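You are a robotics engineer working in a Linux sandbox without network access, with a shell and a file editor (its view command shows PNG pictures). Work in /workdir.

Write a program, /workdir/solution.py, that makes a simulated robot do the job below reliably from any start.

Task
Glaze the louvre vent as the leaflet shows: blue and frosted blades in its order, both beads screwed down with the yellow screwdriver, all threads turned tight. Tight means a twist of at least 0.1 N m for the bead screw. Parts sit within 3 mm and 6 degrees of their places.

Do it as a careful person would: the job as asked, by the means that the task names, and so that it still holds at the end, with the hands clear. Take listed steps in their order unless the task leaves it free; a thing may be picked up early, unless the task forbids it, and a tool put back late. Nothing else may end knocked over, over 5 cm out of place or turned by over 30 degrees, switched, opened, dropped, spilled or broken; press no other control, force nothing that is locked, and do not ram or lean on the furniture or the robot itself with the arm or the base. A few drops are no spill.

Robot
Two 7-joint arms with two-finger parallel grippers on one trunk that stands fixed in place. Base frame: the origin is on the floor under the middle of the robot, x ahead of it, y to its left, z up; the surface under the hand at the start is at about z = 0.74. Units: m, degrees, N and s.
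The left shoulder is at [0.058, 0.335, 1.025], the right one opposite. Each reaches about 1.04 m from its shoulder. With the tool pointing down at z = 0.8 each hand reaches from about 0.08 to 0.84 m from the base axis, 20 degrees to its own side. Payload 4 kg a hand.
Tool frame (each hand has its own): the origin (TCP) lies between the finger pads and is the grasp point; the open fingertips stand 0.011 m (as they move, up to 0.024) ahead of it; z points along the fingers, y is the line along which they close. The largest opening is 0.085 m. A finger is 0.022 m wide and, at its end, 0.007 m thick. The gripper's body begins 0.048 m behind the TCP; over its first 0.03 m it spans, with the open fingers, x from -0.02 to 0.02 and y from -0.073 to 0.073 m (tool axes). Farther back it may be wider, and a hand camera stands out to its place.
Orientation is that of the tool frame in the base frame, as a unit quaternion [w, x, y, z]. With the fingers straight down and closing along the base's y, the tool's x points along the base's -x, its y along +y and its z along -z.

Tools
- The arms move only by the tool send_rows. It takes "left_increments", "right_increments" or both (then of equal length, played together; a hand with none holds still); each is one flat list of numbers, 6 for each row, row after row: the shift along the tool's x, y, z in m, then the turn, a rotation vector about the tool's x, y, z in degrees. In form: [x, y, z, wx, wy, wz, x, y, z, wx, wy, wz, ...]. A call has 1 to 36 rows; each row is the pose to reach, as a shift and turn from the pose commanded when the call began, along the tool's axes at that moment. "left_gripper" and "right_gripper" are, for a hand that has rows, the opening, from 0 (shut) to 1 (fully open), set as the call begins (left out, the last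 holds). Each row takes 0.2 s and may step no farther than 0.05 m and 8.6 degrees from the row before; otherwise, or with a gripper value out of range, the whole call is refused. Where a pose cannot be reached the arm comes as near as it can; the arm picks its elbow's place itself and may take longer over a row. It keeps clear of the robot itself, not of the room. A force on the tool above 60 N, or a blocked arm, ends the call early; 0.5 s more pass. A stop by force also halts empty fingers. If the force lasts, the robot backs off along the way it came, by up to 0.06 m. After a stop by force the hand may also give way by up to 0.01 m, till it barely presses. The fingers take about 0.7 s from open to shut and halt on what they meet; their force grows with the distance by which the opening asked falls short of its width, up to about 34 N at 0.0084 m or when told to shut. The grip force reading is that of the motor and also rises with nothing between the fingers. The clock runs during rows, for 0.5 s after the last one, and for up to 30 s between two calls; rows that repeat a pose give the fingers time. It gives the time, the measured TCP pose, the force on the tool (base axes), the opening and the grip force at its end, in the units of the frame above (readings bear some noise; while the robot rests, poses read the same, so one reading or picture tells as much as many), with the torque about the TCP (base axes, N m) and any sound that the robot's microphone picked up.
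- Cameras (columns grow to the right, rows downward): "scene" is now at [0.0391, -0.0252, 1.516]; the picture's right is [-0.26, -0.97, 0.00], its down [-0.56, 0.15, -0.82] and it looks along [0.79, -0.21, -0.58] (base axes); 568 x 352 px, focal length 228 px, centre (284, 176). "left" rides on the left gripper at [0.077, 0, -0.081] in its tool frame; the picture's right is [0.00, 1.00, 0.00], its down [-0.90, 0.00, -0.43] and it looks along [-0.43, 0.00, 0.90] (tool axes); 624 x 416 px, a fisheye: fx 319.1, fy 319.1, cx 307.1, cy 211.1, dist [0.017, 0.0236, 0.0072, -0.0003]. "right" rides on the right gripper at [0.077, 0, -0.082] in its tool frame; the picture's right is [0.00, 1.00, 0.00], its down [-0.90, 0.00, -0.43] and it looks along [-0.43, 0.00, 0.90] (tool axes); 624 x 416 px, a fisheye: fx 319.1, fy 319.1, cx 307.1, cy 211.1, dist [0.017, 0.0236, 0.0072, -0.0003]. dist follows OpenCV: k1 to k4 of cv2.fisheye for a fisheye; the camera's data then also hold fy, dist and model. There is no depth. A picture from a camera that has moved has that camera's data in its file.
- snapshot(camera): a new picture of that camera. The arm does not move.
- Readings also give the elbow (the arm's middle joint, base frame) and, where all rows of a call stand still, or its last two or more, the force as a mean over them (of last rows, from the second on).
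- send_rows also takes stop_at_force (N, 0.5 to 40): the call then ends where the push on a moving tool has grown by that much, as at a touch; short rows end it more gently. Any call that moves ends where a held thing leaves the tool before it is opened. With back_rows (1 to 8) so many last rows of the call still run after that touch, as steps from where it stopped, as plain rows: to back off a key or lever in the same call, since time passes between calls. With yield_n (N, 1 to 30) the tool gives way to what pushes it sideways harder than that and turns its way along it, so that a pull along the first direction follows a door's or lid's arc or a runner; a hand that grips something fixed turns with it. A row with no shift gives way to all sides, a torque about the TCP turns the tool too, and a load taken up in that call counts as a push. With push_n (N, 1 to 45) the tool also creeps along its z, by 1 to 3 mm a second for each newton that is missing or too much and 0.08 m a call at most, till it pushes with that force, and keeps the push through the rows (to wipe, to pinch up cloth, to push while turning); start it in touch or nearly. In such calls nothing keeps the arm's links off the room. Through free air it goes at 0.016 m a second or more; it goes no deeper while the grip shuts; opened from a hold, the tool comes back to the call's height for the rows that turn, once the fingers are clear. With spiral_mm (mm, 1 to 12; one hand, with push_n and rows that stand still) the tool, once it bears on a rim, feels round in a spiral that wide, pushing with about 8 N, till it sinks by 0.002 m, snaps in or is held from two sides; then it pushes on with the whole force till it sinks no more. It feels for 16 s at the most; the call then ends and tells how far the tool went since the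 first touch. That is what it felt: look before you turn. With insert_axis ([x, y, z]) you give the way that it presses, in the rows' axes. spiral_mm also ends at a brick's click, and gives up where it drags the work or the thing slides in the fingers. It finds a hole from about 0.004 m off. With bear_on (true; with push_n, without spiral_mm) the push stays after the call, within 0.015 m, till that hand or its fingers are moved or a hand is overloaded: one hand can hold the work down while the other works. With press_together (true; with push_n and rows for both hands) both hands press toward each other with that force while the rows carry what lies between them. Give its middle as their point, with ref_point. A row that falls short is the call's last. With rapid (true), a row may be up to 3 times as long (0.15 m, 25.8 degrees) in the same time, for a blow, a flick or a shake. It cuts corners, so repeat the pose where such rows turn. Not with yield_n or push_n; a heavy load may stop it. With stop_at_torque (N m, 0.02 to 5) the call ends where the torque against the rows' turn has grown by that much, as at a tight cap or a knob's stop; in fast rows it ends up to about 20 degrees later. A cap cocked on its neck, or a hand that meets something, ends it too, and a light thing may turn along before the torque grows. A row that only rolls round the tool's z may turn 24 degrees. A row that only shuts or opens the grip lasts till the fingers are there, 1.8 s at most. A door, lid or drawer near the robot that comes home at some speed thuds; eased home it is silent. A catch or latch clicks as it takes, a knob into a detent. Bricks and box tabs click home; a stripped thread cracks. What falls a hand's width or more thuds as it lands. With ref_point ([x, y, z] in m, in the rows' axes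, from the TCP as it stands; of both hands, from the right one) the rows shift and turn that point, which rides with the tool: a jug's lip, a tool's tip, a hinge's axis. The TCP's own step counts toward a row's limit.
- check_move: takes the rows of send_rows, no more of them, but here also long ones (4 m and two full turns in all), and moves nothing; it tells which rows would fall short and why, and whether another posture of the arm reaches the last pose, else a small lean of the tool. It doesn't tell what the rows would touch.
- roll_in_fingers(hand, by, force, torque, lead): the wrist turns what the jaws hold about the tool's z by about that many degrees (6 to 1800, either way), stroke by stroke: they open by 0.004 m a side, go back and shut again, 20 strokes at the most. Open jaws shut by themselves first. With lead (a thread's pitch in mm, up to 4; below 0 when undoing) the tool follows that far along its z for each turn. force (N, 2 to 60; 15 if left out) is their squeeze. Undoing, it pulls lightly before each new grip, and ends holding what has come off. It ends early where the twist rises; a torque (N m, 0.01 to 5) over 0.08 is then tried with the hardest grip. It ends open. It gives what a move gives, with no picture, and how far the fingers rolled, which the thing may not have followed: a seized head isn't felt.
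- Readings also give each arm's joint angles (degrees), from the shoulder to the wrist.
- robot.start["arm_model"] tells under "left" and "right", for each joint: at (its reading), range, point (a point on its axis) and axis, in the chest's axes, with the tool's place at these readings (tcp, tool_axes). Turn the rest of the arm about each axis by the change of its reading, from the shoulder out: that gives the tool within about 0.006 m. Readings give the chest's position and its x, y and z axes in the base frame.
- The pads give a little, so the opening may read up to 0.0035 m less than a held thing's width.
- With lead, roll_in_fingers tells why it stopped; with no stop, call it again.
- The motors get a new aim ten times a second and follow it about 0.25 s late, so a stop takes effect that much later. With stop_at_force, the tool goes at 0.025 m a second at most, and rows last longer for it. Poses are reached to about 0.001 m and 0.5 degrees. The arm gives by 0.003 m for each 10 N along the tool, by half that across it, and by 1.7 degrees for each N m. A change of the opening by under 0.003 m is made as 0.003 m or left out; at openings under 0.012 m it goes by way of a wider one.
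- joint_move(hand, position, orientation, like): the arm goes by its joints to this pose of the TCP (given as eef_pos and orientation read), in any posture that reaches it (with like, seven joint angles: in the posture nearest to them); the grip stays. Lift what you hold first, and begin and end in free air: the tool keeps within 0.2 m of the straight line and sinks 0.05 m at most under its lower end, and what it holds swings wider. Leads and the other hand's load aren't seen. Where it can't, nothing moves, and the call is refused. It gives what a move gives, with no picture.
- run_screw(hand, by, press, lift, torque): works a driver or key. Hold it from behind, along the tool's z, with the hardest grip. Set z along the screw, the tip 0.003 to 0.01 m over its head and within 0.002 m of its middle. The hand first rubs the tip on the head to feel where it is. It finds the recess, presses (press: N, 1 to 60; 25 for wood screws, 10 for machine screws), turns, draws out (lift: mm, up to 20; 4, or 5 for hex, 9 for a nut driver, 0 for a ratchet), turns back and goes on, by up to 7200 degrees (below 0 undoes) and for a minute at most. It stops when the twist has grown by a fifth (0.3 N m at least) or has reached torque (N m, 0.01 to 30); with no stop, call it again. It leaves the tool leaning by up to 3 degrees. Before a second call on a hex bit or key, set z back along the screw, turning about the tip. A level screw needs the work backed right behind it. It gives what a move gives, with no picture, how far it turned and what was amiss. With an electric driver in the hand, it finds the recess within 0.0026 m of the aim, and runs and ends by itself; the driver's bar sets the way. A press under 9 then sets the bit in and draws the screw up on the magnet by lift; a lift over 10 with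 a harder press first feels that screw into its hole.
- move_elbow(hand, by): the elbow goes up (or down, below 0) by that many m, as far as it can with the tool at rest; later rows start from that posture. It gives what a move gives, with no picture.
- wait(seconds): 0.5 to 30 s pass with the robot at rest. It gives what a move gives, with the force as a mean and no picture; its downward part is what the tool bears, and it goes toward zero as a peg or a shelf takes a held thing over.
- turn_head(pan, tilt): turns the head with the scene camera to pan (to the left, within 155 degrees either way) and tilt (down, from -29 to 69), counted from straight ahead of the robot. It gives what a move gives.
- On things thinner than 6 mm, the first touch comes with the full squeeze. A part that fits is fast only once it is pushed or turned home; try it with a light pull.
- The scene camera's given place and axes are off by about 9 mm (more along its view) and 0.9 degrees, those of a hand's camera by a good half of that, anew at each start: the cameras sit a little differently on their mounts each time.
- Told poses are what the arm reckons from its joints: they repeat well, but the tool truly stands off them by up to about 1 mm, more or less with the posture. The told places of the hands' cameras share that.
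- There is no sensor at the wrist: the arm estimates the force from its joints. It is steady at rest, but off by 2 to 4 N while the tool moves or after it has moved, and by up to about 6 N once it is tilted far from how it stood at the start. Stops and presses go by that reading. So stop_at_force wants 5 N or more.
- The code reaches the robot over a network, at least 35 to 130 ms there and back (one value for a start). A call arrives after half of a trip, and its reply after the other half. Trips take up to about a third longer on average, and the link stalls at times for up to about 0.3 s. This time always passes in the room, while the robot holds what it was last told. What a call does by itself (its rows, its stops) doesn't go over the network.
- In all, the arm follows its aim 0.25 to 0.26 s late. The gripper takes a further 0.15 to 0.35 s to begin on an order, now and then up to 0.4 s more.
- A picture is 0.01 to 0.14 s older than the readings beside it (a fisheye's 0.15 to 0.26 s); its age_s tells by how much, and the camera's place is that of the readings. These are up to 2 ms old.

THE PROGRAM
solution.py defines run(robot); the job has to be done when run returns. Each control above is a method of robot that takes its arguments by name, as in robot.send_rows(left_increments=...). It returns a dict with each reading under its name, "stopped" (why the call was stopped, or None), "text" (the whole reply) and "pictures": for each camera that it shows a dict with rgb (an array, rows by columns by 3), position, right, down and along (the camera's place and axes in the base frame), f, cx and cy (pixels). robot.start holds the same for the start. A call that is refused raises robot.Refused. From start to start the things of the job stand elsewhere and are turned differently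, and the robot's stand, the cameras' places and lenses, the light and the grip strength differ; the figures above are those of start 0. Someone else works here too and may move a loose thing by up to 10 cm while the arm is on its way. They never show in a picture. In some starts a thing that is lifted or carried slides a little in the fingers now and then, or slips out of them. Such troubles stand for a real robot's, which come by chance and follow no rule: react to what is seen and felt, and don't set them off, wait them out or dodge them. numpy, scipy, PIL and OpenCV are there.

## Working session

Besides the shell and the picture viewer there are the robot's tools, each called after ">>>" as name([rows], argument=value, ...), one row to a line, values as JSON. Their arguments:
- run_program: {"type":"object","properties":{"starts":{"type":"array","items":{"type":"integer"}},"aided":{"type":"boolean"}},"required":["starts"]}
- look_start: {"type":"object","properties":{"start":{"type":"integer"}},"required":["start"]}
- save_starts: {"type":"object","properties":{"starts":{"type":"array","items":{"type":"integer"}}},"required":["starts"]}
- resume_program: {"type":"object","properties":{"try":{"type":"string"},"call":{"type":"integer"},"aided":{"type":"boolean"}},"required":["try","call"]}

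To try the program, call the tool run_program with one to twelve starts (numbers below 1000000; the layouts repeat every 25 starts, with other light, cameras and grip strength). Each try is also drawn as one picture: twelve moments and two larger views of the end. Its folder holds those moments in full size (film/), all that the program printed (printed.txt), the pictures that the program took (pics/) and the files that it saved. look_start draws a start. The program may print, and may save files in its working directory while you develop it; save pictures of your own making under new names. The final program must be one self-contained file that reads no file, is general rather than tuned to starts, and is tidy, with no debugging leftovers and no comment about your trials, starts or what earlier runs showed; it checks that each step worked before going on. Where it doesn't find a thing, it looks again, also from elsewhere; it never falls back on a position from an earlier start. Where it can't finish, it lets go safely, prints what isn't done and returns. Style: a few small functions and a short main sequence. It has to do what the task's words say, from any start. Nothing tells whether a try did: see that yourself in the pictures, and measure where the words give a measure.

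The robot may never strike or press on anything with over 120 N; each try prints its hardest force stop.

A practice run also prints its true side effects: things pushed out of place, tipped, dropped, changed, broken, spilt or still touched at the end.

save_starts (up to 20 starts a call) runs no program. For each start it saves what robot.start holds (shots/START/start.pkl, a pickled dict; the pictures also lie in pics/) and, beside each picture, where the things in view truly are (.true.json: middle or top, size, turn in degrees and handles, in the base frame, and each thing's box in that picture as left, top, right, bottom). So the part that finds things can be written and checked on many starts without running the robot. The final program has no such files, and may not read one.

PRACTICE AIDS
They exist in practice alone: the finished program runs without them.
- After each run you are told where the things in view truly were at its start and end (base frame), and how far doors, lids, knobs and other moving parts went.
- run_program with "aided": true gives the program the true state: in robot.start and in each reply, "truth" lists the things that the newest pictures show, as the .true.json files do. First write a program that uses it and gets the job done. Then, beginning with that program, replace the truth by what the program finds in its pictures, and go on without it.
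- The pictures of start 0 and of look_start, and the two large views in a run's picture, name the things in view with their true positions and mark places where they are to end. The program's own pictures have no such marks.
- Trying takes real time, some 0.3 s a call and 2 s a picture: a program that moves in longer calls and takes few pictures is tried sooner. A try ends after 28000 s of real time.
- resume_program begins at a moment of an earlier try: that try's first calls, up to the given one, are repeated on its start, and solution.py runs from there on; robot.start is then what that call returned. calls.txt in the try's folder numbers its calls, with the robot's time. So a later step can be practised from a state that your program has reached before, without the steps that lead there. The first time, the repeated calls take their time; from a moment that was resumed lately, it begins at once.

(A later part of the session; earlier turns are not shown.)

View /workdir/pics/b.png

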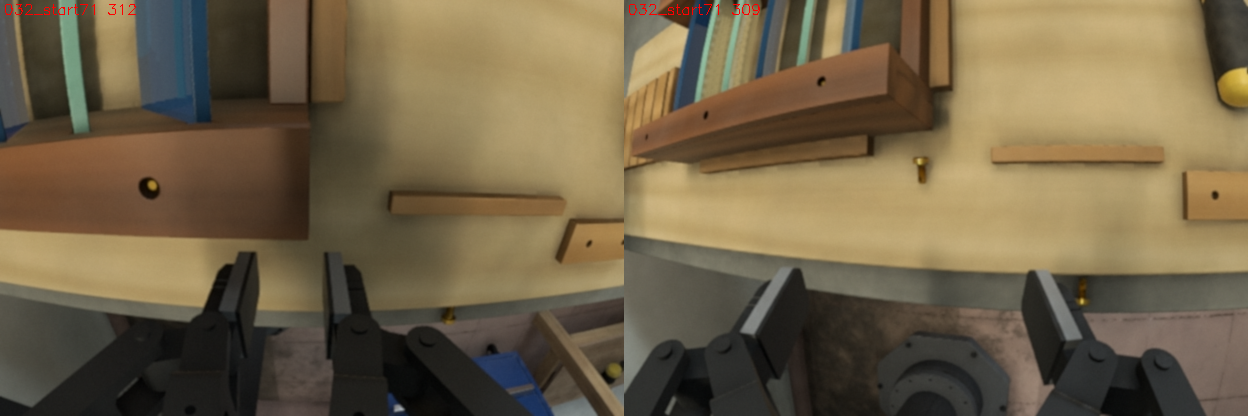

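```bash
cd /workdir && cat b.sh && wc -l src/*.py && cat src/a_base.py src/b_see.py
```

```text
#!/bin/bash
./build.sh "${1:-None}" a_base.py b_see.py c_blades.py d_beads.py e_screws.py f_driver.py ${2:-g_main.py}
  276 src/a_base.py
  253 src/b_see.py
  110 src/c_blades.py
  113 src/d_beads.py
   47 src/dev_wrap.py
  214 src/e_screws.py
  210 src/f_driver.py
   58 src/g_main.py
   47 src/t_flip.py
   21 src/t_main.py
   48 src/t_noblades.py
   13 src/t_survey.py
 1410 total
"""Glazes the louvre vent: six blades in the leaflet's order, two beads and two screws.

Poses are 4 x 4 matrices, in m and degrees. The job's own axes sit at the middle of the louvre
frame, on top of its stiles: x away from the robot, y to its left, z up.
"""
import itertools

import cv2
import numpy as np
from numpy.linalg import inv, norm
from scipy.optimize import least_squares
from scipy.spatial.transform import Rotation

X, Y, Z = np.eye(3)
DOWN = np.diag([1.0, -1.0, -1.0, 1.0])  # fingers down, camera on the far side
OPEN = 0.085
FINGER_CORNER = np.array([-0.011, 0, 0.0245])  # from the TCP, with the jaws nearly shut

# The kit, in the job's axes.
BOARD_TOP, TABLE_TOP = -0.064, -0.079
STILE = 0.082  # x of each stile's middle line, with its screw hole and pins
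FAR, NEAR = 1, -1  # the sides of the frame
BEAD_TOP = 0.010
SCREW_LENGTH = 0.018


class Trouble(Exception):
    """A step that could not be done."""


# ---------------------------------------------------------------- poses

def shift(x=0.0, y=0.0, z=0.0):
    pose = np.eye(4)
    pose[:3, 3] = x, y, z
    return pose


def spin(rotvec):
    pose = np.eye(4)
    pose[:3, :3] = Rotation.from_rotvec(rotvec, degrees=True).as_matrix()
    return pose


def turn(axis, degrees):
    return spin(axis * degrees)


def place(pose):
    return pose[:3, 3]


def rotvec(pose):
    return Rotation.from_matrix(pose[:3, :3]).as_rotvec(degrees=True)


def bearing(way):
    return np.degrees(np.arctan2(way[1], way[0]))


def carry(pose, points):
    return np.asarray(points, float) @ pose[:3, :3].T + place(pose)


def raised(pose, height):
    return shift(z=height) @ pose


def ground(x, y):
    """The height of what a loose thing would lie on there."""
    if abs(x) < 0.096 and abs(y) < 0.15:
        return BEAD_TOP
    return BOARD_TOP if abs(x + 0.025) < 0.165 and abs(y) < 0.42 else TABLE_TOP


def slanted(pitch):
    """Fingers down, then tipped forward by pitch."""
    return turn(Y, -pitch) @ DOWN


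def gaze(distance, yaw=0.0, roll=0.0, lean=0.0, dip=8.0):
    """The tool pose from which its camera sees the origin, dip degrees above the picture's middle."""
    camera = turn(Z, yaw) @ turn(X, roll) @ slanted(lean) @ shift(z=-distance) @ turn(Y, -dip)
    return camera @ turn(Y, 25.5) @ shift(-0.077, 0, 0.082)


def between(start, goal, step, swing):
    """Evenly spaced poses after start, up to goal."""
    way, twist = place(goal) - place(start), rotvec(inv(start) @ goal)
    count = int(max(norm(way) / step, norm(twist) / swing)) + 1
    return [shift(*way * k / count) @ start @ spin(twist * k / count) for k in range(1, count + 1)]


# ---------------------------------------------------------------- arms

BENCH = shift(0.72, 0, 0.74 - TABLE_TOP)  # where the search for the frame begins, in the base frame


class Arm:
    """One arm with its camera. It counts poses from origin, which becomes the job's axes."""

    def __init__(self, robot, side):
        self.robot, self.side = robot, side
        self.sign = 1 if side == "left" else -1
        self.origin = np.eye(4)
        self.mount = np.eye(4)  # the camera's true pose in the axes of its told one
        model = robot.start["arm_model"][side]
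        joints = np.array(model["point"])
        self.shoulder = joints[1] + robot.start["chest position"]
        self.links = norm(np.diff([*joints[1::2], model["tcp"]], axis=0), axis=1)
        self.read(robot.start)
        self.aim, self.opening, self.source = self.pose, OPEN, None
        self.rebase(BENCH)
        self.rest = shift(-0.08, 0.3 * self.sign, 0.16) @ slanted(18)

    def read(self, reply):
        get = lambda name: np.array(reply[f"{self.side}_{name}"])
        w, *xyz = get("orientation")
        self.pose = inv(self.origin) @ shift(*get("eef_pos")) @ spin(Rotation.from_quat([*xyz, w]).as_rotvec(True))
        self.gap, self.torque, self.joints = float(get("finger_gap")), get("torque"), get("joint angles")
        return reply

    def rebase(self, frame):
        self.origin, self.shoulder = self.origin @ frame, carry(inv(frame), self.shoulder)
        self.pose, self.aim = inv(frame) @ self.pose, inv(frame) @ self.aim

    def send(self, poses, grip=None, **options):
        """Plays the poses on from the last aim. Returns why the call was stopped, if it was."""
        if grip is not None:
            self.opening, options[f"{self.side}_gripper"] = grip, grip / OPEN
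        for first in range(0, len(poses), 36):
            steps = [inv(self.aim) @ pose for pose in poses[first:first + 36]]
            options[f"{self.side}_increments"] = [float(v) for s in steps for v in (*place(s), *rotvec(s))]
            stopped = self.read(self.robot.send_rows(**options))["stopped"]
            self.aim = self.pose if stopped else self.aim @ steps[-1]
            if stopped:
                return stopped

    def glide(self, *goals, step=0.045, grip=None, rest=0, **options):
        poses = [self.aim]
        for goal in goals:
            poses += between(poses[-1], goal, step, 8.4)
        return self.send(poses[1:] + poses[-1:] * rest, grip, **options)

    def approach(self, *goals, **options):
        """Moves through free air, as near to the last goal as the arm can come. Returns whether it arrived."""
        for _ in range(3):
            self.aim = self.pose
            stopped = self.glide(*goals, **options)
            if stopped:
                raise Trouble(stopped)
            miss, goals = inv(self.pose) @ goals[-1], goals[-1:]
            if norm(place(miss)) < 0.005 and norm(rotvec(miss)) < 2.5:
                return True
            note("MISS", self.side, place(miss), rotvec(miss), self.joints)
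        return False

    def go(self, *goals, **options):
        if not self.approach(*goals, **options):
            raise Trouble(f"the {self.side} hand cannot reach its place")

    def grip(self, width):
        self.send([self.aim], width)

    @property
    def holding(self):
        return self.opening == 0 and self.gap > 0.002

    def expect(self, thing, width, slack=0.0025):
        """Makes sure that the shut jaws hold something of that width."""
        if abs(self.gap - width) > slack:
            note("GAP", self.gap)
            raise Trouble(f"the {self.side} hand does not hold the {thing}")

    def take(self, thing, width, slack=0.0025):
        self.source = self.aim
        self.grip(0)
        self.expect(thing, width, slack)

    def lift(self, height):
        self.go(raised(self.pose, height), step=0.025)

    def look(self):
        picture = self.robot.snapshot(camera=self.side)["pictures"][self.side]
        return View(picture, self.origin, self.mount)

    def look_from(self, *goals, **options):
        self.approach(*goals, rest=3, **options)
        return self.look()

    def reach(self, pose):
        """From the shoulder to the wrist, with the tool at pose."""
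        return carry(pose, [0, 0, -self.links[2]]) - self.shoulder

    def posture(self, pose, swivel):
        """Joint angles for a pose, with the elbow swung outward from the top by swivel."""
        upper, fore, _ = self.links
        wrist = self.origin[:3, :3] @ self.reach(pose)
        along = wrist / norm(wrist)
        up = Z - along * along[2]
        up = carry(turn(along, -self.sign * swivel), up / norm(up))
        ahead = (upper ** 2 - fore ** 2 + wrist @ wrist) / (2 * norm(wrist))
        elbow = ahead * along + np.sqrt(max(upper ** 2 - ahead ** 2, 1e-4)) * up
        first, second = elbow / norm(elbow), (wrist - elbow) / norm(wrist - elbow)
        hinge = np.cross(first, second) / norm(np.cross(first, second))
        axes = [np.column_stack([np.cross(hinge, link), hinge, link]) for link in (first, second)]
        euler = lambda matrix: Rotation.from_matrix(matrix).as_euler("ZYZ", degrees=True)
        angles = np.r_[euler(axes[0]), np.degrees(np.arccos(first @ second)),
                       euler(axes[1].T @ (self.origin @ pose)[:3, :3] * [-1, -1, 1])]
        if abs(angles[4]) > 100:
            angles[4:] = angles[4] + 180, -angles[5], angles[6] + 180
        return (angles * [-self.sign, 1, self.sign, 1, self.sign, 1, self.sign] + 180) % 360 - 180

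    def plain(self, pose):
        """Both elbows lean right, away from the wall, unless the last joint would then be near its stop."""
        postures = [self.posture(pose, -self.sign * swivel) for swivel in (30, 15, 45, 0, 60, -15, -30)]
        return min(postures, key=lambda angles: max(abs(angles[6]), 160))

    def jump(self, pose):
        """Goes to pose by the joints. Returns whether the robot found a way."""
        goal = self.origin @ pose
        x, y, z, w = Rotation.from_matrix(goal[:3, :3]).as_quat().tolist()
        try:
            self.read(self.robot.joint_move(hand=self.side, position=place(goal).tolist(), orientation=[w, x, y, z],
                                            like=self.plain(pose).tolist()))
        except self.robot.Refused:
            return False
        self.aim = self.pose
        return True

    def settle(self, pose):
        """Takes up a plain posture, whatever twist the arm was in."""
        if self.jump(pose):
            return
        if self.joints[5] < 0:  # a wrist that is bent back is first brought in line with the arm
            self.go(shift(*place(self.pose)) @ turn(Z, bearing(self.reach(self.pose))) @ slanted(80))
            if self.jump(pose):
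                return
        self.roll_joint(self.plain(pose)[6])
        self.go(pose)

    def roll_joint(self, angle):
        """Rolls the tool till the last joint stands at that angle."""
        roll = self.sign * (angle - self.joints[6])
        self.go(self.pose @ turn(Z, roll / 2), self.pose @ turn(Z, roll))

    def lift_elbow(self):
        self.read(self.robot.move_elbow(hand=self.side, by=0.3))
        self.aim = self.pose

    def standoff(self, pose):
        """High over pose and within easy reach, where the hand is free to swing round."""
        out = self.reach(pose) * [1, 1, 0]
        return shift(*Z * (0.25 - pose[2, 3]) - out * max(0, 1 - 0.5 / norm(out))) @ pose

    def rise(self):
        self.aim = self.pose
        self.glide(raised(self.pose, max(0.03, 0.11 - self.pose[2, 3])), self.standoff(self.pose), step=0.03)

    def park(self):
        self.go(self.rest)
        self.settle(self.rest)

    def withdraw(self):
        """Rises clear of the work from any pose, puts back what it holds and goes to its rest."""
        self.rise()
        if self.holding and self.source is not None:
            self.settle(self.standoff(self.rest))
            self.settle(self.standoff(self.source))
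            self.glide(raised(self.source, 0.11), raised(self.source, 0.02))
            self.glide(raised(self.source, -0.006), step=0.004, stop_at_force=6)
            self.grip(self.gap + 0.016)
            self.rise()
        self.settle(self.rest)


# ---------------------------------------------------------------- seeing

class View:
    """One fisheye picture. Colours are logarithms, so that differences do not depend on the light."""

    def __init__(self, picture, origin, mount):
        axes = Rotation.from_matrix(np.transpose([picture["right"], picture["down"], picture["along"]]))
        self.told = inv(origin) @ shift(*picture["position"]) @ spin(axes.as_rotvec(True))
        self.pose = self.told @ mount
        self.focus = np.array([picture["f"], picture["fy"]])
        self.centre = np.array([picture["cx"], picture["cy"]])
        self.lens = [*picture["dist"][::-1], 1.0]
        self.image = np.log(cv2.GaussianBlur(picture["rgb"].astype(np.float32), (0, 0), 0.6) + 10)

    def project(self, points):
        local = carry(inv(self.pose), points)
        radius = np.hypot(local[..., :1], local[..., 1:2]) + 1e-12
        angle = np.arctan2(radius, local[..., 2:])
        return self.centre + self.focus * local[..., :2] / radius * angle * np.polyval(self.lens, angle ** 2)

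    def colour(self, points):
        """The colours at a two-dimensional array of points; NaN outside the picture."""
        pixels = self.project(points).astype(np.float32)
        return cv2.remap(self.image, pixels, None, cv2.INTER_LINEAR, borderValue=(np.nan,) * 3)

    def flatten(self, pose, xs, ys):
        """The picture laid on the x-y plane of pose."""
        x, y = np.meshgrid(xs, ys)
        return self.colour(carry(pose, np.stack([x, y, 0 * x], axis=-1)))


def redness(colour):
    return colour[..., 0] - colour[..., 1]


def blueness(colour):
    return colour[..., 2] - colour[..., 0]


def yellowness(colour):
    return 2 * colour[..., 1] - colour[..., 0] - colour[..., 2]


def line(start, end, outward, room, pitch=0.005):
    """Outline samples (point, outward normal, room to either side) along a straight edge."""
    count = int(norm(np.subtract(end, start)) / pitch) + 1
    return [[*np.add(start, np.subtract(end, start) * (k + 0.5) / count), *outward, room] for k in range(count)]


def hole(x, y, z=0.0, radius=0.0025):
    angles = np.linspace(0, 2 * np.pi, 12, endpoint=False)
    return [[x + radius * c, y + radius * s, z, -c, -s, 0, radius] for c, s in zip(np.cos(angles), np.sin(angles))]


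def rectangle(x, y, length, width, z=0.0):
    """The outline of a rectangle about (x, y); its short sides are sampled more densely."""
    (x0, x1), (y0, y1) = (x - length / 2, x + length / 2), (y - width / 2, y + width / 2)
    room = min(length, width) / 2
    along, across = np.clip([length / 14, width / 14], 0.0008, 0.005)
    return (line((x0, y0, z), (x0, y1, z), -X, room, across) + line((x1, y0, z), (x1, y1, z), X, room, across)
            + line((x0, y0, z), (x1, y0, z), -Y, room, along) + line((x0, y1, z), (x1, y1, z), Y, room, along))


def any_edge(inside, outside):
    return np.tanh(norm(inside - outside, axis=-1) / 0.5)


def red_edge(inside, outside):
    return 0.5 * any_edge(inside, outside) + np.tanh((redness(inside) - redness(outside)) / 0.25)


def glass_edge(inside, outside):
    return np.tanh((blueness(inside) - blueness(outside)) / 0.5)


def edge_of(colour):
    """The contrast across the edge of a thing of that colour."""
    return lambda inside, outside: (0.5 * any_edge(inside, outside)
                                    + any_edge(outside, colour) - any_edge(inside, colour))


def fit(view, pose, outline, spans, contrast=any_edge, coarse=0.002, fine=0.00015):
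    """Slides an outline along x, y and z and turns it about z, by up to spans, till the picture shows
    the most contrast across it. Returns the pose and that contrast."""
    outline, spans = np.array(outline), np.array(spans, float)
    points, normals, room = outline[:, :3], outline[:, 3:6], outline[:, 6:]
    pixel = norm(carry(pose, points.mean(axis=0)) - place(view.pose)) / view.focus[0]
    scale = np.array([1, 1, 2, np.degrees(1 / norm(points, axis=1).max())])
    step = coarse
    while True:
        counts = np.ceil(spans / scale / step)
        *shifts, turns = [np.linspace(-s, s, 2 * int(n) + 1) for s, n in zip(spans, counts)]
        offsets = np.array(list(itertools.product(*shifts))) @ pose[:3, :3].T
        width = np.minimum(max(step, 1.2 * pixel), room)
        sides = points - normals * width, points + normals * width
        scores = np.array([np.nan_to_num(contrast(*[view.colour(carry(pose @ turn(Z, t), side) + offsets[:, None])
                                                    for side in sides])).mean(axis=1) for t in turns])
        which, where = np.unravel_index(np.argmax(scores), scores.shape)
        pose = shift(*offsets[where]) @ pose @ turn(Z, turns[which])
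        if step <= fine:
            return pose, scores.max()
        spans, step = np.minimum(spans, scale * step * 0.99), step / 3


def best(findings):
    return max(findings, key=lambda finding: finding[1])


def cylinder(radius, top, bottom):
    angles = np.linspace(0, 2 * np.pi, 20, endpoint=False)
    return np.array([[radius * np.cos(a), radius * np.sin(a), z] for a in angles for z in (top, bottom)])


def brass(image, grain):
    """How much yellower than its surroundings each pixel is, from 0 to 1."""
    yellow = np.nan_to_num(yellowness(image))
    around = cv2.morphologyEx(cv2.GaussianBlur(yellow, (0, 0), 0.0007 / grain), cv2.MORPH_OPEN,
                              np.ones((int(0.008 / grain) * 2 + 1,) * 2))
    return np.clip((yellow - around - 0.05) / 0.4, 0, 1)


def glare(image, grain):
    """How near each pixel is to the brightest ones, from 0 to 1."""
    green = np.nan_to_num(image[..., 1])
    return np.clip((green - np.percentile(green, 99.5) + 0.22) / 0.14, 0, 1)


def locate(views, plane, parts, turns, reach, feature=brass, hidden=(), grain=0.00025, rim=0.002):
    """Slides the silhouette of some convex parts, turned in each of the given ways, over the x-y plane
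    till the feature is strongest within it and weakest on a rim round it. Returns pose and contrast.
    Hidden parts count neither way."""
    half = int((max(norm(part, axis=1).max() for part in parts) * 1.2 + 2 * rim) / grain)
    slide = int(reach / grain)
    steps = np.arange(-half - slide, half + slide + 1) * grain
    images = [np.float32(feature(view.flatten(plane, steps, steps), grain)) for view in views]
    disc = cv2.getStructuringElement(cv2.MORPH_ELLIPSE, (int(rim / grain) * 2 + 1,) * 2)

    def silhouette(view, pose, shapes):
        eye, mask = place(inv(plane) @ view.pose), np.zeros((2 * half + 1,) * 2, np.uint8)
        for points in (carry(pose, shape) for shape in shapes):
            flat = eye[:2] + (points[:, :2] - eye[:2]) * eye[2] / (eye[2] - points[:, 2:])
            cv2.fillConvexPoly(mask, cv2.convexHull(np.int32((flat / grain + half) * 8)), 1, shift=3)
        return mask

    def scores(view, image, pose):
        inside = silhouette(view, pose, parts)
        around = cv2.dilate(inside, disc) > inside | silhouette(view, pose, hidden)
        return cv2.matchTemplate(image, np.float32(inside / inside.sum() - around / around.sum()), cv2.TM_CCORR)

    maps = np.array([np.mean([scores(*seen, pose) for seen in zip(views, images)], axis=0) for pose in turns])
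    which, row, column = np.unravel_index(np.argmax(maps), maps.shape)
    return plane @ shift((column - slide) * grain, (row - slide) * grain) @ turns[which], maps.max()


# ---------------------------------------------------------------- frame and leaflet

def stile(side, top=0.0):
    return rectangle(side * STILE, 0, 0.028, 0.3, top) + 2 * hole(side * STILE, 0, top)


FRAME, FRAME_HOLES = stile(NEAR) + stile(FAR), hole(-STILE, 0) + hole(STILE, 0)


def frame_marks():
    """The frame's screw holes and stile ends, each with its outline about it."""
    for x in (-STILE, STILE):
        yield (x, 0, 0), hole(0, 0)
        for end in (-1, 1):
            sides = [line((s * 0.014, 0, 0), (s * 0.014, -end * 0.02, 0), s * X, 0.01, 0.002) for s in (-1, 1)]
            yield (x, end * 0.15, 0), sides[0] + sides[1] + line((-0.013, 0, 0), (0.013, 0, 0), end * Y, 0.01, 0.0015)


def find_frame(arm):
    """Roughly by its outline, then by its two screw holes."""
    for y, lean in ((-0.15, 22), (0.0, 25), (-0.35, 15)):
        view = arm.look_from(shift(y=y) @ gaze(0.38, lean=lean), grip=OPEN)
        frame, _ = fit(view, shift(y=y), FRAME[::3], (0.2, 0.35, 0, 20), red_edge, coarse=0.011, fine=0.004)
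        frame, score = fit(view, frame, FRAME_HOLES, (0.04, 0.025, 0.02, 4), coarse=0.0015, fine=0.0006)
        note("frame", score, place(frame), bearing(frame[:, 0]))
        if score > 0.8 and fit(view, frame, FRAME, (0.002, 0.002, 0.004, 0.5), red_edge)[1] > 0.28:
            return raised(frame, -frame[2, 3])
    raise Trouble("the frame is nowhere in sight")


def calibrate(arm):
    """Finds how the hand's camera sits on its mount, and the frame's pose, from several sides."""
    sights = ((0.27, 0, 15, 15), (0.25, -20, 50, 12), (0.25, 55, 10, 25), (0.23, 45, -15, 30), (0.27, 5, 10, 48))
    views = [arm.look_from(gaze(distance, -arm.sign * yaw, -arm.sign * roll, lean), grip=OPEN)
             for distance, yaw, roll, lean in sights]
    unpack = lambda v: (shift(*v[:3] / 1000) @ spin(v[3:6]), shift(*v[6:8] / 1000) @ turn(Z, v[8]))
    doubt = np.array([5, 5, 8, 0.45, 0.45, 0.45, 20, 20, 2])

    def errors(values):
        mount, frame = unpack(values)
        for view in views:
            view.pose = view.told @ mount
        misses = [view.project(carry(frame, mark)) - pixel for view, mark, pixel in seen]
        return np.r_[np.ravel(misses) / 1.4, values / doubt]

    values = np.zeros(9)
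    for span in (0.016, 0.004, 0.002):
        seen = []
        for view in views:
            frame, _ = fit(view, unpack(values)[1], FRAME, (span, span, span, 1), red_edge)
            for mark, outline in frame_marks():
                spot, score = fit(view, frame @ shift(*mark), outline, (0.003, 0.003, 0, 0), coarse=0.001)
                if score > 0.3:
                    seen.append((view, mark, view.project(place(spot))))
        if len(seen) < 12:
            raise Trouble(f"the {arm.side} camera does not see the frame clearly")
        values = least_squares(errors, values, loss="cauchy").x
        miss = np.median(np.abs(errors(values)[:-9]))
    if len(seen) < 27 or miss > 1:
        note("calibrate BAD", len(seen), miss, values)
        raise Trouble(f"the {arm.side} camera's views of the frame disagree")
    arm.mount, frame = unpack(values)
    arm.rebase(frame)
    note("calibrate", arm.side, len(seen), miss, values, place(arm.origin), bearing(arm.origin[:, 0]))


def panel_order(image):
    """Which blades are blue, left to right, in the leaflet's view from above; None if it is not there."""
    image = cv2.blur(np.nan_to_num(image), (3, 3))
    ink = image - cv2.morphologyEx(image, cv2.MORPH_CLOSE, np.ones((131, 131)))
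    dark = ink[..., 1] < -0.55
    blue, brown = dark & (blueness(ink) > 0.3), dark & (redness(ink) > 0.12)
    mask = cv2.morphologyEx(np.uint8(blue | brown), cv2.MORPH_CLOSE, np.ones((11, 3)))
    for contour in cv2.findContours(mask, cv2.RETR_LIST, cv2.CHAIN_APPROX_SIMPLE)[0]:
        hull = cv2.convexHull(contour)[:, 0]
        corners = np.float32([hull[np.argmax(hull @ way)] for way in ((-1, -1), (1, -1), (1, 1), (-1, 1))])
        if not 3000 < cv2.contourArea(corners) < 50000:
            continue
        warp = cv2.getPerspectiveTransform(corners, np.float32([(0, 0), (100, 0), (100, 50), (0, 50)]))
        panel = cv2.warpPerspective(np.float32(np.dstack([blue, brown])), warp, (100, 50))
        stripes = np.array([panel[14:36, x - 3:x + 4].mean(axis=(0, 1)) for x in (13, 28, 43, 57, 72, 87)])
        order = stripes[:, 0] > 0.5
        rails = min(panel[2:5, 10:90, 1].mean(), panel[45:48, 10:90, 1].mean())
        if rails > 0.7 and np.abs(stripes[:, 0] - order).max() < 0.25 and order.sum() == 3:
            return order.tolist()


def read_leaflet(arm):
    for y, yaw in ((-0.25, 0), (-0.15, -25), (-0.15, 20), (-0.3, -20), (0.0, 30)):
        sheet = shift(-0.03, y, 0) @ turn(Z, yaw) @ shift(0.36, 0, 0.02)
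        view = arm.look_from(sheet @ gaze(0.40, lean=55, dip=10), grip=OPEN)
        upright = sheet @ turn(Y, 15) @ turn(Z, -90) @ turn(X, -90)
        order = panel_order(view.flatten(upright, np.arange(-0.45, 0.45, 0.001), np.arange(-0.2, 0.3, 0.001)))
        note("leaflet", order)
        if order:
            return order
    raise Trouble("the leaflet cannot be read")
```

```bash
cd /workdir && cat src/c_blades.py src/d_beads.py
```

```text
# ---------------------------------------------------------------- blades
# A blade's axes: x along it, y from its top edge to its bottom edge, z through the glass.

BLADE, BLADE_EDGE, GLASS = rectangle(0, 0, 0.15, 0.07), rectangle(0, 0, 0.15, 0.005), 0.005
PINCH = shift(y=-0.033) @ turn(X, 90) @ slanted(20)  # the tool on a blade's top edge
RACK = shift(-0.025, 0.3, 0.006)
SWAP = shift(-0.09, 0, 0.13)


def slot(number):
    return shift(0, 0.1 - 0.04 * number, -0.0297) @ turn(X, -50)


def blades_in_rack(view, blue):
    """The top edges of that colour. Frosted blades have green edges; blue ones may glare white."""
    for y in np.linspace(-0.09, 0.09, 6):
        edge = view.flatten(RACK @ shift(y=y), np.arange(-0.066, 0.067, 0.002), np.arange(-0.004, 0.0041, 0.001))
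        glass = np.percentile(blueness(edge), 15, axis=1).max()
        green = np.median(np.minimum(-redness(edge), edge[..., 1] - edge[..., 2]), axis=1).max()
        note("rack", y, blue, glass, green)
        if glass > -0.3 and (green < 0.06) == blue:
            yield RACK @ shift(y=y)


def find_blade(left, blue):
    for yaw in (0, -20, 20):
        for edge in blades_in_rack(left.look_from(RACK @ gaze(0.25, yaw, lean=3), grip=0.02), blue):
            view = left.look_from(raised(edge, 0.07) @ slanted(20))
            edge, score = fit(view, edge, BLADE_EDGE, (0.03, 0.01, 0, 3), glass_edge)
            note("edge", score, place(edge), bearing(edge[:, 0]), left.joints)
            if score > 0.4:
                return edge @ shift(z=-0.035) @ turn(X, -90)
    raise Trouble(f"no {'blue' if blue else 'frosted'} blade is in sight")


def fetch_blade(left, right, blue):
    """The left hand draws a blade from the rack and passes it to the right one, which can lean as the slots do."""
    grasp = find_blade(left, blue) @ PINCH
    left.go(raised(grasp, 0.02))
    left.glide(grasp, step=0.01)
    left.take("blade", GLASS)
    right.go(SWAP @ shift(y=-0.06) @ PINCH, grip=0.03)
    left.lift(0.1)
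    left.go(SWAP @ turn(X, 180) @ PINCH)
    left.expect("blade", GLASS)
    right.go(SWAP @ PINCH, step=0.02)
    right.take("blade", GLASS)
    right.source = None
    left.grip(0.03)
    left.go(SWAP @ shift(y=0.07) @ turn(X, 180) @ PINCH)


def measure_blade(view, right, held):
    """Corrects the blade's pose in the right hand by how it stands to the frame. Also returns its colour."""
    guess = right.pose @ held @ shift(z=GLASS / 2)
    colour = np.median(view.flatten(guess, np.linspace(-0.05, 0.05, 21), np.linspace(0, 0.015, 4)), axis=(0, 1))
    face, _ = fit(view, guess, BLADE, (0.024, 0.02, 0, 20), edge_of(colour), coarse=0.003, fine=0.001)
    face, score = fit(view, face, BLADE, (0.0015, 0.0015, 0.007, 0.8), edge_of(colour), coarse=0.0007)
    frame, frame_score = fit(view, np.eye(4), FRAME, (0.004, 0.003, 0.003, 0.6), red_edge, coarse=0.001)
    slid = inv(guess) @ shift(x=-frame[0, 3]) @ face
    note("blade", score, frame_score, place(slid), bearing(slid[:, 0]), place(frame), bearing(frame[:, 0]), colour)
    if score < 0.4 or frame_score < 0.1:
        raise Trouble("the blade and the frame cannot be made out")
    return held @ shift(*place(slid)[:2]) @ turn(Z, bearing(slid[:, 0])), colour


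def slide_home(right, seat, held):
    """Pushes the blade down its slots. Returns whether it got to their end."""
    right.glide(seat @ shift(y=-0.08) @ inv(held), step=0.02)
    for _ in range(3):
        right.glide(seat @ shift(y=0.002) @ inv(held), step=0.005, stop_at_force=8)
        short = -place(inv(seat) @ right.pose @ held)[1]
        note("short", short, right.torque, right.joints)
        if not 0.003 < short < 0.055:
            break
    return short <= 0.003


def blade_is_seated(view, seat, colour):
    top = line((-0.06, -0.035, GLASS / 2), (0.06, -0.035, GLASS / 2), -Y, 0.01)
    seen, score = fit(view, seat, top, (0, 0.015, 0, 0), edge_of(colour))
    note("seated", score, place(inv(seat) @ seen))
    return score > 0.3 and norm(place(inv(seat) @ seen)) < 0.004


def fit_blade(left, right, again, number, order):
    if not right.holding:
        fetch_blade(left, right, order[number])
    seat, held = slot(number), inv(PINCH)
    ready = seat @ shift(y=-0.1)
    right.go(ready @ inv(held))
    left.go(shift(*place(ready)) @ gaze(0.2, roll=-60, dip=5), grip=OPEN)
    left.lift_elbow()
    for bias in (0, 0.001, -0.001, 0.002, -0.002):
        right.expect("blade", GLASS)
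        held, colour = measure_blade(left.look(), right, held)
        if (blueness(colour) > 0.35) != order[number]:
            raise Trouble("the blade in the hand has the wrong colour")
        if slide_home(right, shift(x=bias) @ seat, held):
            grasp = right.aim
            right.grip(0.014)
            right.glide(seat @ shift(y=-0.07) @ inv(held), step=0.02)
            if blade_is_seated(left.look(), seat, colour):
                return
            right.glide(grasp, step=0.01, stop_at_force=8)
            right.grip(0)
        right.glide(ready @ inv(held), step=0.02, rest=2)
    raise Trouble("the blade does not go into its slots")


# ---------------------------------------------------------------- beads
# A bead's axes: at the middle of its top face, x along it.

BEAD_WIDTH, BORE = 0.028, 0.0032
BEAD_HOLES = hole(-0.11, 0) + hole(0.11, 0) + hole(0, 0, radius=BORE)
BEAD_IN_HAND = hole(-0.11, 0) + 4 * hole(0, 0, radius=BORE) + [
    sample for y in (-0.014, 0.014) for start, end in ((-0.12, -0.095), (-0.03, 0.06))
    for sample in line((start, y, 0), (end, y, 0), np.sign(y) * Y, 0.01, 0.004)]
BEAD = rectangle(0, 0, 0.3, BEAD_WIDTH) + BEAD_HOLES
CLASP = shift(-0.0625, 0, 0.018) @ slanted(25)  # the tool on a bead
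PROBES = sorted(0.0013 * np.array(list(itertools.product((0, -1, 1), (0, -1, 1, -2, 2)))), key=norm)  # where a part sticks


def bead_seat(side, roll=0.0):
    """The bead on its stile, or rolled toward the robot on its near edge."""
    edge = BEAD_WIDTH / 2 * np.sin(np.radians(roll))
    return shift(side * STILE, 0, edge) @ turn(Y, -roll) @ shift(z=BEAD_TOP) @ turn(Z, 90)


def easy_roll(right, tool_at):
    """The least roll at which the hand is within its reach."""
    return next((roll for roll in range(0, 30, 2) if norm(right.reach(raised(tool_at(roll), 0.02))) < 0.72), 30)


def bead_on_stile(right, side):
    """The pose of a bead that lies on that stile, or None; and whether it is down on its pins."""
    view = right.look_from(shift(side * STILE) @ turn(Y, -28) @ gaze(0.24, yaw=90), grip=OPEN)
    bead, score = fit(view, bead_seat(side), BEAD_HOLES, (0.024, 0.024, 0.009, 9), coarse=0.0015)
    off = inv(bead_seat(side)) @ bead
    note("bead seat", side, score, place(off), bearing(off[:, 0]))
    seated = score > 0.9 and norm(place(off)) < 0.0045 and abs(bearing(off[:, 0])) < 0.7
    return bead if score > 0.7 and bead[2, 3] > 0.006 else None, seated


def find_bead(right):
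    """Looks where the beads are laid out, then wider for one that lies askew."""
    for x, y, lean, askew in ((-0.025, -0.27, 12, 24), (-0.05, -0.35, 25, 90), (0.02, -0.22, 18, 90)):
        view = right.look_from(shift(x, y, BOARD_TOP) @ gaze(0.36, lean=lean), grip=OPEN)
        for lane in np.arange(-0.2, -0.5, -0.06):
            bead = shift(-0.025, lane, -0.046)
            bead, _ = fit(view, bead, BEAD[::3], (0.12, 0.03, 0, askew), red_edge, coarse=0.009, fine=0.003)
            bead, score = fit(view, bead, BEAD, (0.008, 0.003, 0, 1), red_edge)
            note("bead", lane, score, place(bead), bearing(bead[:, 0]))
            if score > 0.34:
                return bead @ turn(Z, 180 * (bearing(bead[:, 0]) < -60))
    raise Trouble("no bead is in sight")


def pick_bead(right, bead):
    clasp = lambda roll: shift(z=-BEAD_TOP / 2) @ turn(X, -roll) @ shift(z=BEAD_TOP / 2) @ CLASP
    grip = clasp(easy_roll(right, lambda roll: bead @ clasp(roll)))
    view = right.look_from(raised(bead @ grip, 0.085), grip=0.045)
    bead, score = fit(view, bead, BEAD_HOLES, (0.008, 0.008, 0.012, 1.5), coarse=0.0015)
    note("bead near", score, place(bead), bearing(bead[:, 0]), right.joints)
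    if score < 0.6:
        raise Trouble("the bead is no longer where it was")
    right.go(raised(bead @ grip, 0.025))
    right.glide(bead @ grip, step=0.005, stop_at_force=8)
    right.take("bead", BEAD_WIDTH)
    right.lift(0.085 - bead[2, 3])


def measure_bead(right, pose, held, pitches, spans):
    """Brings the bead to pose and corrects how it lies in the hand. Also returns the picture."""
    view = right.look_from(pose @ inv(held))
    right.expect("bead", BEAD_WIDTH)
    guess, jaws = right.pose @ held, shift(*place(CLASP))
    wood = np.median(view.flatten(guess, np.linspace(-0.02, 0.03, 11), [-0.007, 0.007]), axis=(0, 1))
    bead, score = best(fit(view, guess @ jaws @ turn(Y, pitch) @ inv(jaws), BEAD_IN_HAND, spans, edge_of(wood), coarse=0.0015)
                       for pitch in pitches)
    note("bead held", score, place(inv(guess) @ bead), rotvec(inv(guess) @ bead))
    if score < 0.35:
        raise Trouble("the bead cannot be made out in the hand")
    return inv(right.pose) @ bead, view


def lower_bead(right, goal):
    """Sets the bead down on its pins, feeling round for them."""
    right.go(raised(goal, 0.025))
    for dx, dy in PROBES:
        right.go(shift(dx, dy, 0.014) @ goal, step=0.02)
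        right.glide(shift(dx, dy, -0.003) @ goal, step=0.003, stop_at_force=6)
        note("bead down", place(right.pose) - place(goal), right.torque, right.joints)
        if right.pose[2, 3] < goal[2, 3] + 0.004:
            return
    raise Trouble("the bead does not go onto its pins")


def fit_bead(left, right, again, side):
    left.park()
    right.park()
    bead, seated = bead_on_stile(right, side) if again else (None, False)
    if seated:
        return
    pick_bead(right, find_bead(right) if bead is None else bead)
    over_frame = shift(-0.01, 0, 0.12) @ turn(Y, -20) @ turn(Z, 90)
    held, _ = measure_bead(right, over_frame, inv(CLASP), range(-9, 10), (0.015, 0.003, 0.005, 1.5))
    roll = easy_roll(right, lambda roll: bead_seat(side, roll) @ inv(held))
    held, view = measure_bead(right, shift(-0.05 * side, 0, 0.03) @ bead_seat(side, roll), held, [0], (0.015, 0, 0, 0))
    holes = hole(-STILE, 0) + (hole(STILE, 0, BEAD_TOP, BORE) if side == NEAR else hole(STILE, 0))
    frame, score = fit(view, np.eye(4), holes, (0.005, 0.005, 0.004, 1.5), coarse=0.001)
    note("holes", roll, score, place(frame), bearing(frame[:, 0]))
    if score < 0.7:
        raise Trouble("the frame's holes cannot be made out")
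    frame = raised(frame, -frame[2, 3])
    lower_bead(right, frame @ bead_seat(side, roll) @ inv(held))
    right.rebase(frame)
    right.grip(0.04)
    right.glide(right.aim @ shift(z=-0.04), step=0.02)
    if not bead_on_stile(right, side)[1]:
        raise Trouble("the bead does not lie on its pins")
```

```bash
cd /workdir && cat src/e_screws.py
```

```text
# ---------------------------------------------------------------- screws
# A screw's axes: at the middle of its head's top, z from its tip to its head.

HEAD_WIDTH = 0.0105
HEAD, SHANK = cylinder(HEAD_WIDTH / 2, 0, -0.004), cylinder(0.0023, -0.004, -SCREW_LENGTH)
STANDING, LYING = shift(z=SCREW_LENGTH), shift(0.009, 0, 0.006) @ turn(Y, 78)
STANDING_GRIP = shift(-0.0015, 0, -0.0075) @ slanted(38) @ shift(*-FINGER_CORNER)
LYING_GRIP = shift(0.0036, 0, -0.0064) @ slanted(78) @ shift(*-FINGER_CORNER)
UPRIGHT = turn(X, -90)  # a screw or the driver in an upright plane
FIXTURES = [(shift(-0.025, 0, BOARD_TOP), 0.165, 0.42), (shift(z=BEAD_TOP), 0.11, 0.164),  # top, half sizes
            (shift(-0.141, -0.355, -0.052), 0.015, 0.04), (shift(-0.116, -0.246, -0.056), 0.005, 0.054),
            (shift(0.061, -0.246, -0.056), 0.005, 0.054), (shift(-0.025, 0.3, -0.04), 0.09, 0.11)]


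def screw_seat(side, proud=0.008):
    return shift(side * STILE, 0, BEAD_TOP + proud)


def stands(screw):
    return screw[2, 2] > 0.7


def brass_spots(view, middle, grain=0.0007):
    """Where the picture shows brass things of a screw's size, other than in the beads."""
    steps = np.arange(-0.2, 0.2, grain)
    mask = np.uint8(brass(view.flatten(middle, steps, steps), grain) > 0.35)
    mask = cv2.morphologyEx(cv2.morphologyEx(mask, cv2.MORPH_OPEN, np.ones((3, 3))), cv2.MORPH_CLOSE, np.ones((7, 7)))
    _, _, sizes, centres = cv2.connectedComponentsWithStats(mask)
    beads = view.project([place(screw_seat(side)) for side in (FAR, NEAR)])
    for size, centre in zip(sizes * grain, centres * grain + steps[0]):
        spot = carry(middle, [*centre, 0])
        if 4e-5 < size[4] * grain < 3e-4 and size[2:4].max() < 0.035 and norm(beads - view.project(spot), axis=1).min() > 20:
            yield spot


def distance(points, box):
    top, *half = box
    local = carry(inv(top), points)
    return np.maximum((np.abs(local[:, :2]) - half).max(axis=1), local[:, 2]).min()


def loose_screws(right, handle):
    """Searches the board and the table round it, and looks at each screw from two sides.
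    Yellow on the screwdriver's handle is no screw."""
    for x, y in ((-0.13, -0.13), (-0.11, -0.38), (-0.14, -0.26), (0.03, -0.3), (-0.1, -0.52), (-0.14, 0.08), (0.03, -0.48),
                 (-0.23, -0.3), (-0.23, -0.05), (0.1, -0.24), (-0.1, -0.7), (-0.16, 0.22)):
        middle = shift(x, y, BOARD_TOP + 0.008)
        for spot in brass_spots(right.look_from(middle @ gaze(0.22, lean=8), grip=OPEN), middle):
            views = [right.look_from(shift(*spot) @ gaze(0.21, roll=roll, lean=8)) for roll in (-18, 18)]
            ways = [STANDING] + [turn(Z, yaw) @ LYING for yaw in range(0, 360, 10)]
            fits = [locate(views, shift(*spot[:2], floor), [HEAD, SHANK], ways, 0.02) for floor in (BOARD_TOP, TABLE_TOP)]
            screw, score = best(fits)
            note("screw", spot, [round(float(f[1]), 2) for f in fits], place(screw), screw[:3, 2])
            if score > 0.32 and distance([place(screw)], handle) > 0:
                yield screw


def find_screw(right, side, handle):
    """A loose screw. For the far bead, one that stands is best."""
    lying = None
    for screw in loose_screws(right, handle):
        if side == NEAR or stands(screw) or lying is not None and norm(place(screw) - place(lying)) > 0.008:
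            return screw
        lying = screw
    if lying is None:
        raise Trouble("no screw is in sight")
    return lying


def close_up(view, plane, parts, turns):
    """Locates a screw from above, where its head may glare white."""
    return best(locate([view], plane, parts, turns, 0.006, feature) for feature in (brass, glare))


def clearance(tool, boxes):
    """How far the slightly open fingers stay from the boxes."""
    fingers = [(x, side * y, z) for x in np.linspace(-0.011, 0.011, 5) for side in (-1, 1)
               for y, z in ((0.011, 0.024), (0.018, 0.024), (0.02, 0.012), (0.022, 0), (0.028, -0.015), (0.04, -0.04))]
    return min(distance(carry(tool, fingers), box) for box in boxes)


def pick_screw(right, screw, grip, opening=0.022, slack=0.0025):
    """Has a close look at the screw and lifts it with the tool at grip."""
    rest, yaws = (STANDING, [0]) if stands(screw) else (LYING, range(-9, 10, 3))
    if not stands(screw):
        right.settle(right.standoff(screw @ grip))
    view = right.look_from(raised(screw @ grip, 0.1), raised(screw @ grip, 0.035), grip=opening)
    screw, score = close_up(view, screw @ inv(rest), [HEAD, SHANK], [turn(Z, yaw) @ rest for yaw in yaws])
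    note("screw near", score, place(screw), bearing(screw[:, 0]), right.joints)
    if score < 0.33:
        raise Trouble("the screw is no longer where it was")
    right.go(raised(screw @ grip, 0.02))
    right.glide(screw @ grip, step=0.004, stop_at_force=5)
    right.take("screw", HEAD_WIDTH, slack)
    right.lift(0.055 - screw[2, 3])


def pick_standing(right, screw, boxes):
    """Comes from the side that leaves most room."""
    room = lambda way: min(clearance(way @ STANDING_GRIP, boxes), 0.003, 0.71 - norm(right.reach(way @ STANDING_GRIP)))
    pick_screw(right, max((screw @ turn(Z, yaw) for yaw in sorted(range(-90, 91, 15), key=abs)), key=room), STANDING_GRIP)


def move_into_open(right, screw, boxes):
    """Takes a screw that lies too near something in whichever way the fingers fit, and lays it where the beads were."""
    middle, pinch = shift(*place(screw @ inv(LYING))), shift(z=0.0016 + FINGER_CORNER[2]) @ DOWN
    ways = [middle @ turn(Z, yaw) @ shift(x) @ pinch for x in (0, -0.007, 0.007) for yaw in sorted(range(-90, 91, 15), key=abs)]
    tool = max(ways, key=lambda way: min(clearance(raised(way, 0.004), boxes), 0.004))
    note("pinch", place(tool), bearing(tool[:, 0]), clearance(raised(tool, 0.004), boxes))
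    pick_screw(right, screw, inv(screw) @ tool, 0.026, 0.009)
    right.source = shift(-0.05, -0.26, BOARD_TOP) @ pinch
    right.withdraw()


def fetch_screw(right, side):
    """Lifts a loose screw by its head. Returns the tool's pose on it."""
    handle = find_driver(right) @ shift(0.02, 0, 0.016), 0.055, 0.017
    screw, boxes = find_screw(right, side, handle), FIXTURES + [handle]
    note("room", clearance(screw @ LYING_GRIP, boxes))
    if not stands(screw) and clearance(screw @ LYING_GRIP, boxes) < -0.001:
        move_into_open(right, screw, boxes)
        screw = find_screw(right, side, handle)
    if stands(screw):
        pick_standing(right, screw, boxes)
        return STANDING_GRIP
    pick_screw(right, screw, LYING_GRIP)
    return LYING_GRIP


def side_view(left, side):
    """The left camera's picture, and the upright plane through the screw's hole that faces it."""
    view, mouth = left.look(), screw_seat(side, 0)
    return view, mouth @ turn(Z, bearing(place(mouth) - place(view.pose)) - 90) @ turn(X, 90)


def watch(left, side, yaw=0):
    """Looks at a screw's hole from the left, and from yaw degrees nearer the robot. The wrist follows only so far."""
    eye = screw_seat(side, 0) @ turn(Z, yaw) @ shift(-0.0044, 0.1876, 0.1012) @ turn(Z, min(15 - yaw, 0))
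    left.go(eye @ turn(X, -70) @ slanted(25) @ shift(-0.077, 0, 0.081), grip=0.03, rest=2)
    return side_view(left, side)


def find_head(view, plane):
    """The top of the head of the screw in the hole, in the plane's axes; None if there is none."""
    head, score = locate([view], plane @ shift(y=0.006), [HEAD], [UPRIGHT], 0.006, hidden=[cylinder(0.003, 0.02, -0.02)], grain=0.0002)
    note("head", score, place(inv(plane) @ head)) if score < 0.4 else None
    return place(inv(plane) @ head) if score > 0.15 else None


def screw_is_in(left, side):
    head = find_head(*watch(left, side))
    note("screw in", head)
    left.park()
    return head is not None and abs(head[0]) < 0.004 and head[1] < 0.0115


def aim_screw(left, right, side, hover, grip):
    """The held screw's pose with its tip at the hole: the right camera lines it up along the bead, the left one across."""
    view = right.look_from(shift(x=-0.035) @ hover @ grip)
    right.expect("screw", HEAD_WIDTH)
    mouth, score = fit(view, screw_seat(side, 0), hole(0, 0, radius=BORE), (0.006, 0.006, 0, 0), coarse=0.001)
    head, head_score = close_up(view, right.pose @ inv(grip), [HEAD], [np.eye(4)])
    along = mouth[1, 3] - head[1, 3] + (right.pose @ inv(grip))[1, 3]
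    note("aim right", score, place(mouth), head_score, place(inv(right.pose @ inv(grip)) @ head), right.joints)
    right.go(shift(y=along) @ hover @ grip, step=0.02)
    view, plane = watch(left, side)
    mouth, mouth_score = fit(view, screw_seat(side, 0), hole(0, 0, radius=BORE), (0.005, 0, 0.003, 0), coarse=0.001)
    tip, tip_score = locate([view], plane @ shift(y=0.008), [cylinder(0.0023, 0.008, 0)], [UPRIGHT], 0.007,
                            hidden=[cylinder(0.006, 0.02, 0.008)], grain=0.0002)
    note("aim left", mouth_score, place(mouth), tip_score, place(tip), left.joints)
    if min(score, mouth_score) < 0.35 or min(head_score, tip_score) < 0.15:
        raise Trouble("the screw and its hole cannot be made out")
    return shift(*(place(mouth) - place(tip)) * [1, 0, 1]) @ right.pose


def insert_screw(left, right, side, grip):
    hover = screw_seat(side, SCREW_LENGTH + 0.008) @ turn(Z, 10)
    if grip is LYING_GRIP:
        right.rise()
        right.settle(raised(hover @ grip, 0.1))
    if right.pose[1, 3] < -0.18:
        right.go(shift(-0.02, -0.18, 0.02) @ hover @ grip)  # round the open blades, where a screw would be lost
    right.go(shift(-0.035, 0, 0.02) @ hover @ grip)
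    mouth = aim_screw(left, right, side, hover, grip)
    for dx, dy in PROBES:
        right.go(shift(dx, dy, 0.004) @ mouth)
        right.glide(shift(dx, dy, -0.008) @ mouth, step=0.002, stop_at_force=5)
        note("screw down", place(right.pose) - place(mouth), right.gap)
        if right.pose[2, 3] < mouth[2, 3] - 0.005:
            break
    else:
        raise Trouble("the screw does not go into its hole")
    right.grip(0.02)
    right.go(raised(right.pose, 0.05), step=0.02)
    if not screw_is_in(left, side):
        raise Trouble("the screw does not stand in its hole")
    if grip is LYING_GRIP:
        right.withdraw()


def fit_screw(left, right, again, side):
    """A screw that lies can be stood up only at the near bead; from there it can be moved on."""
    if again and screw_is_in(left, side):
        return
    right.park()
    if not (again and side == FAR and screw_is_in(left, NEAR)):
        grip = fetch_screw(right, side)
        if side == NEAR or grip is STANDING_GRIP:
            return insert_screw(left, right, side, grip)
        insert_screw(left, right, NEAR, grip)
    pick_standing(right, screw_seat(NEAR), [(shift(z=BEAD_TOP), 0.11, 0.164)])
    insert_screw(left, right, FAR, STANDING_GRIP)
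```

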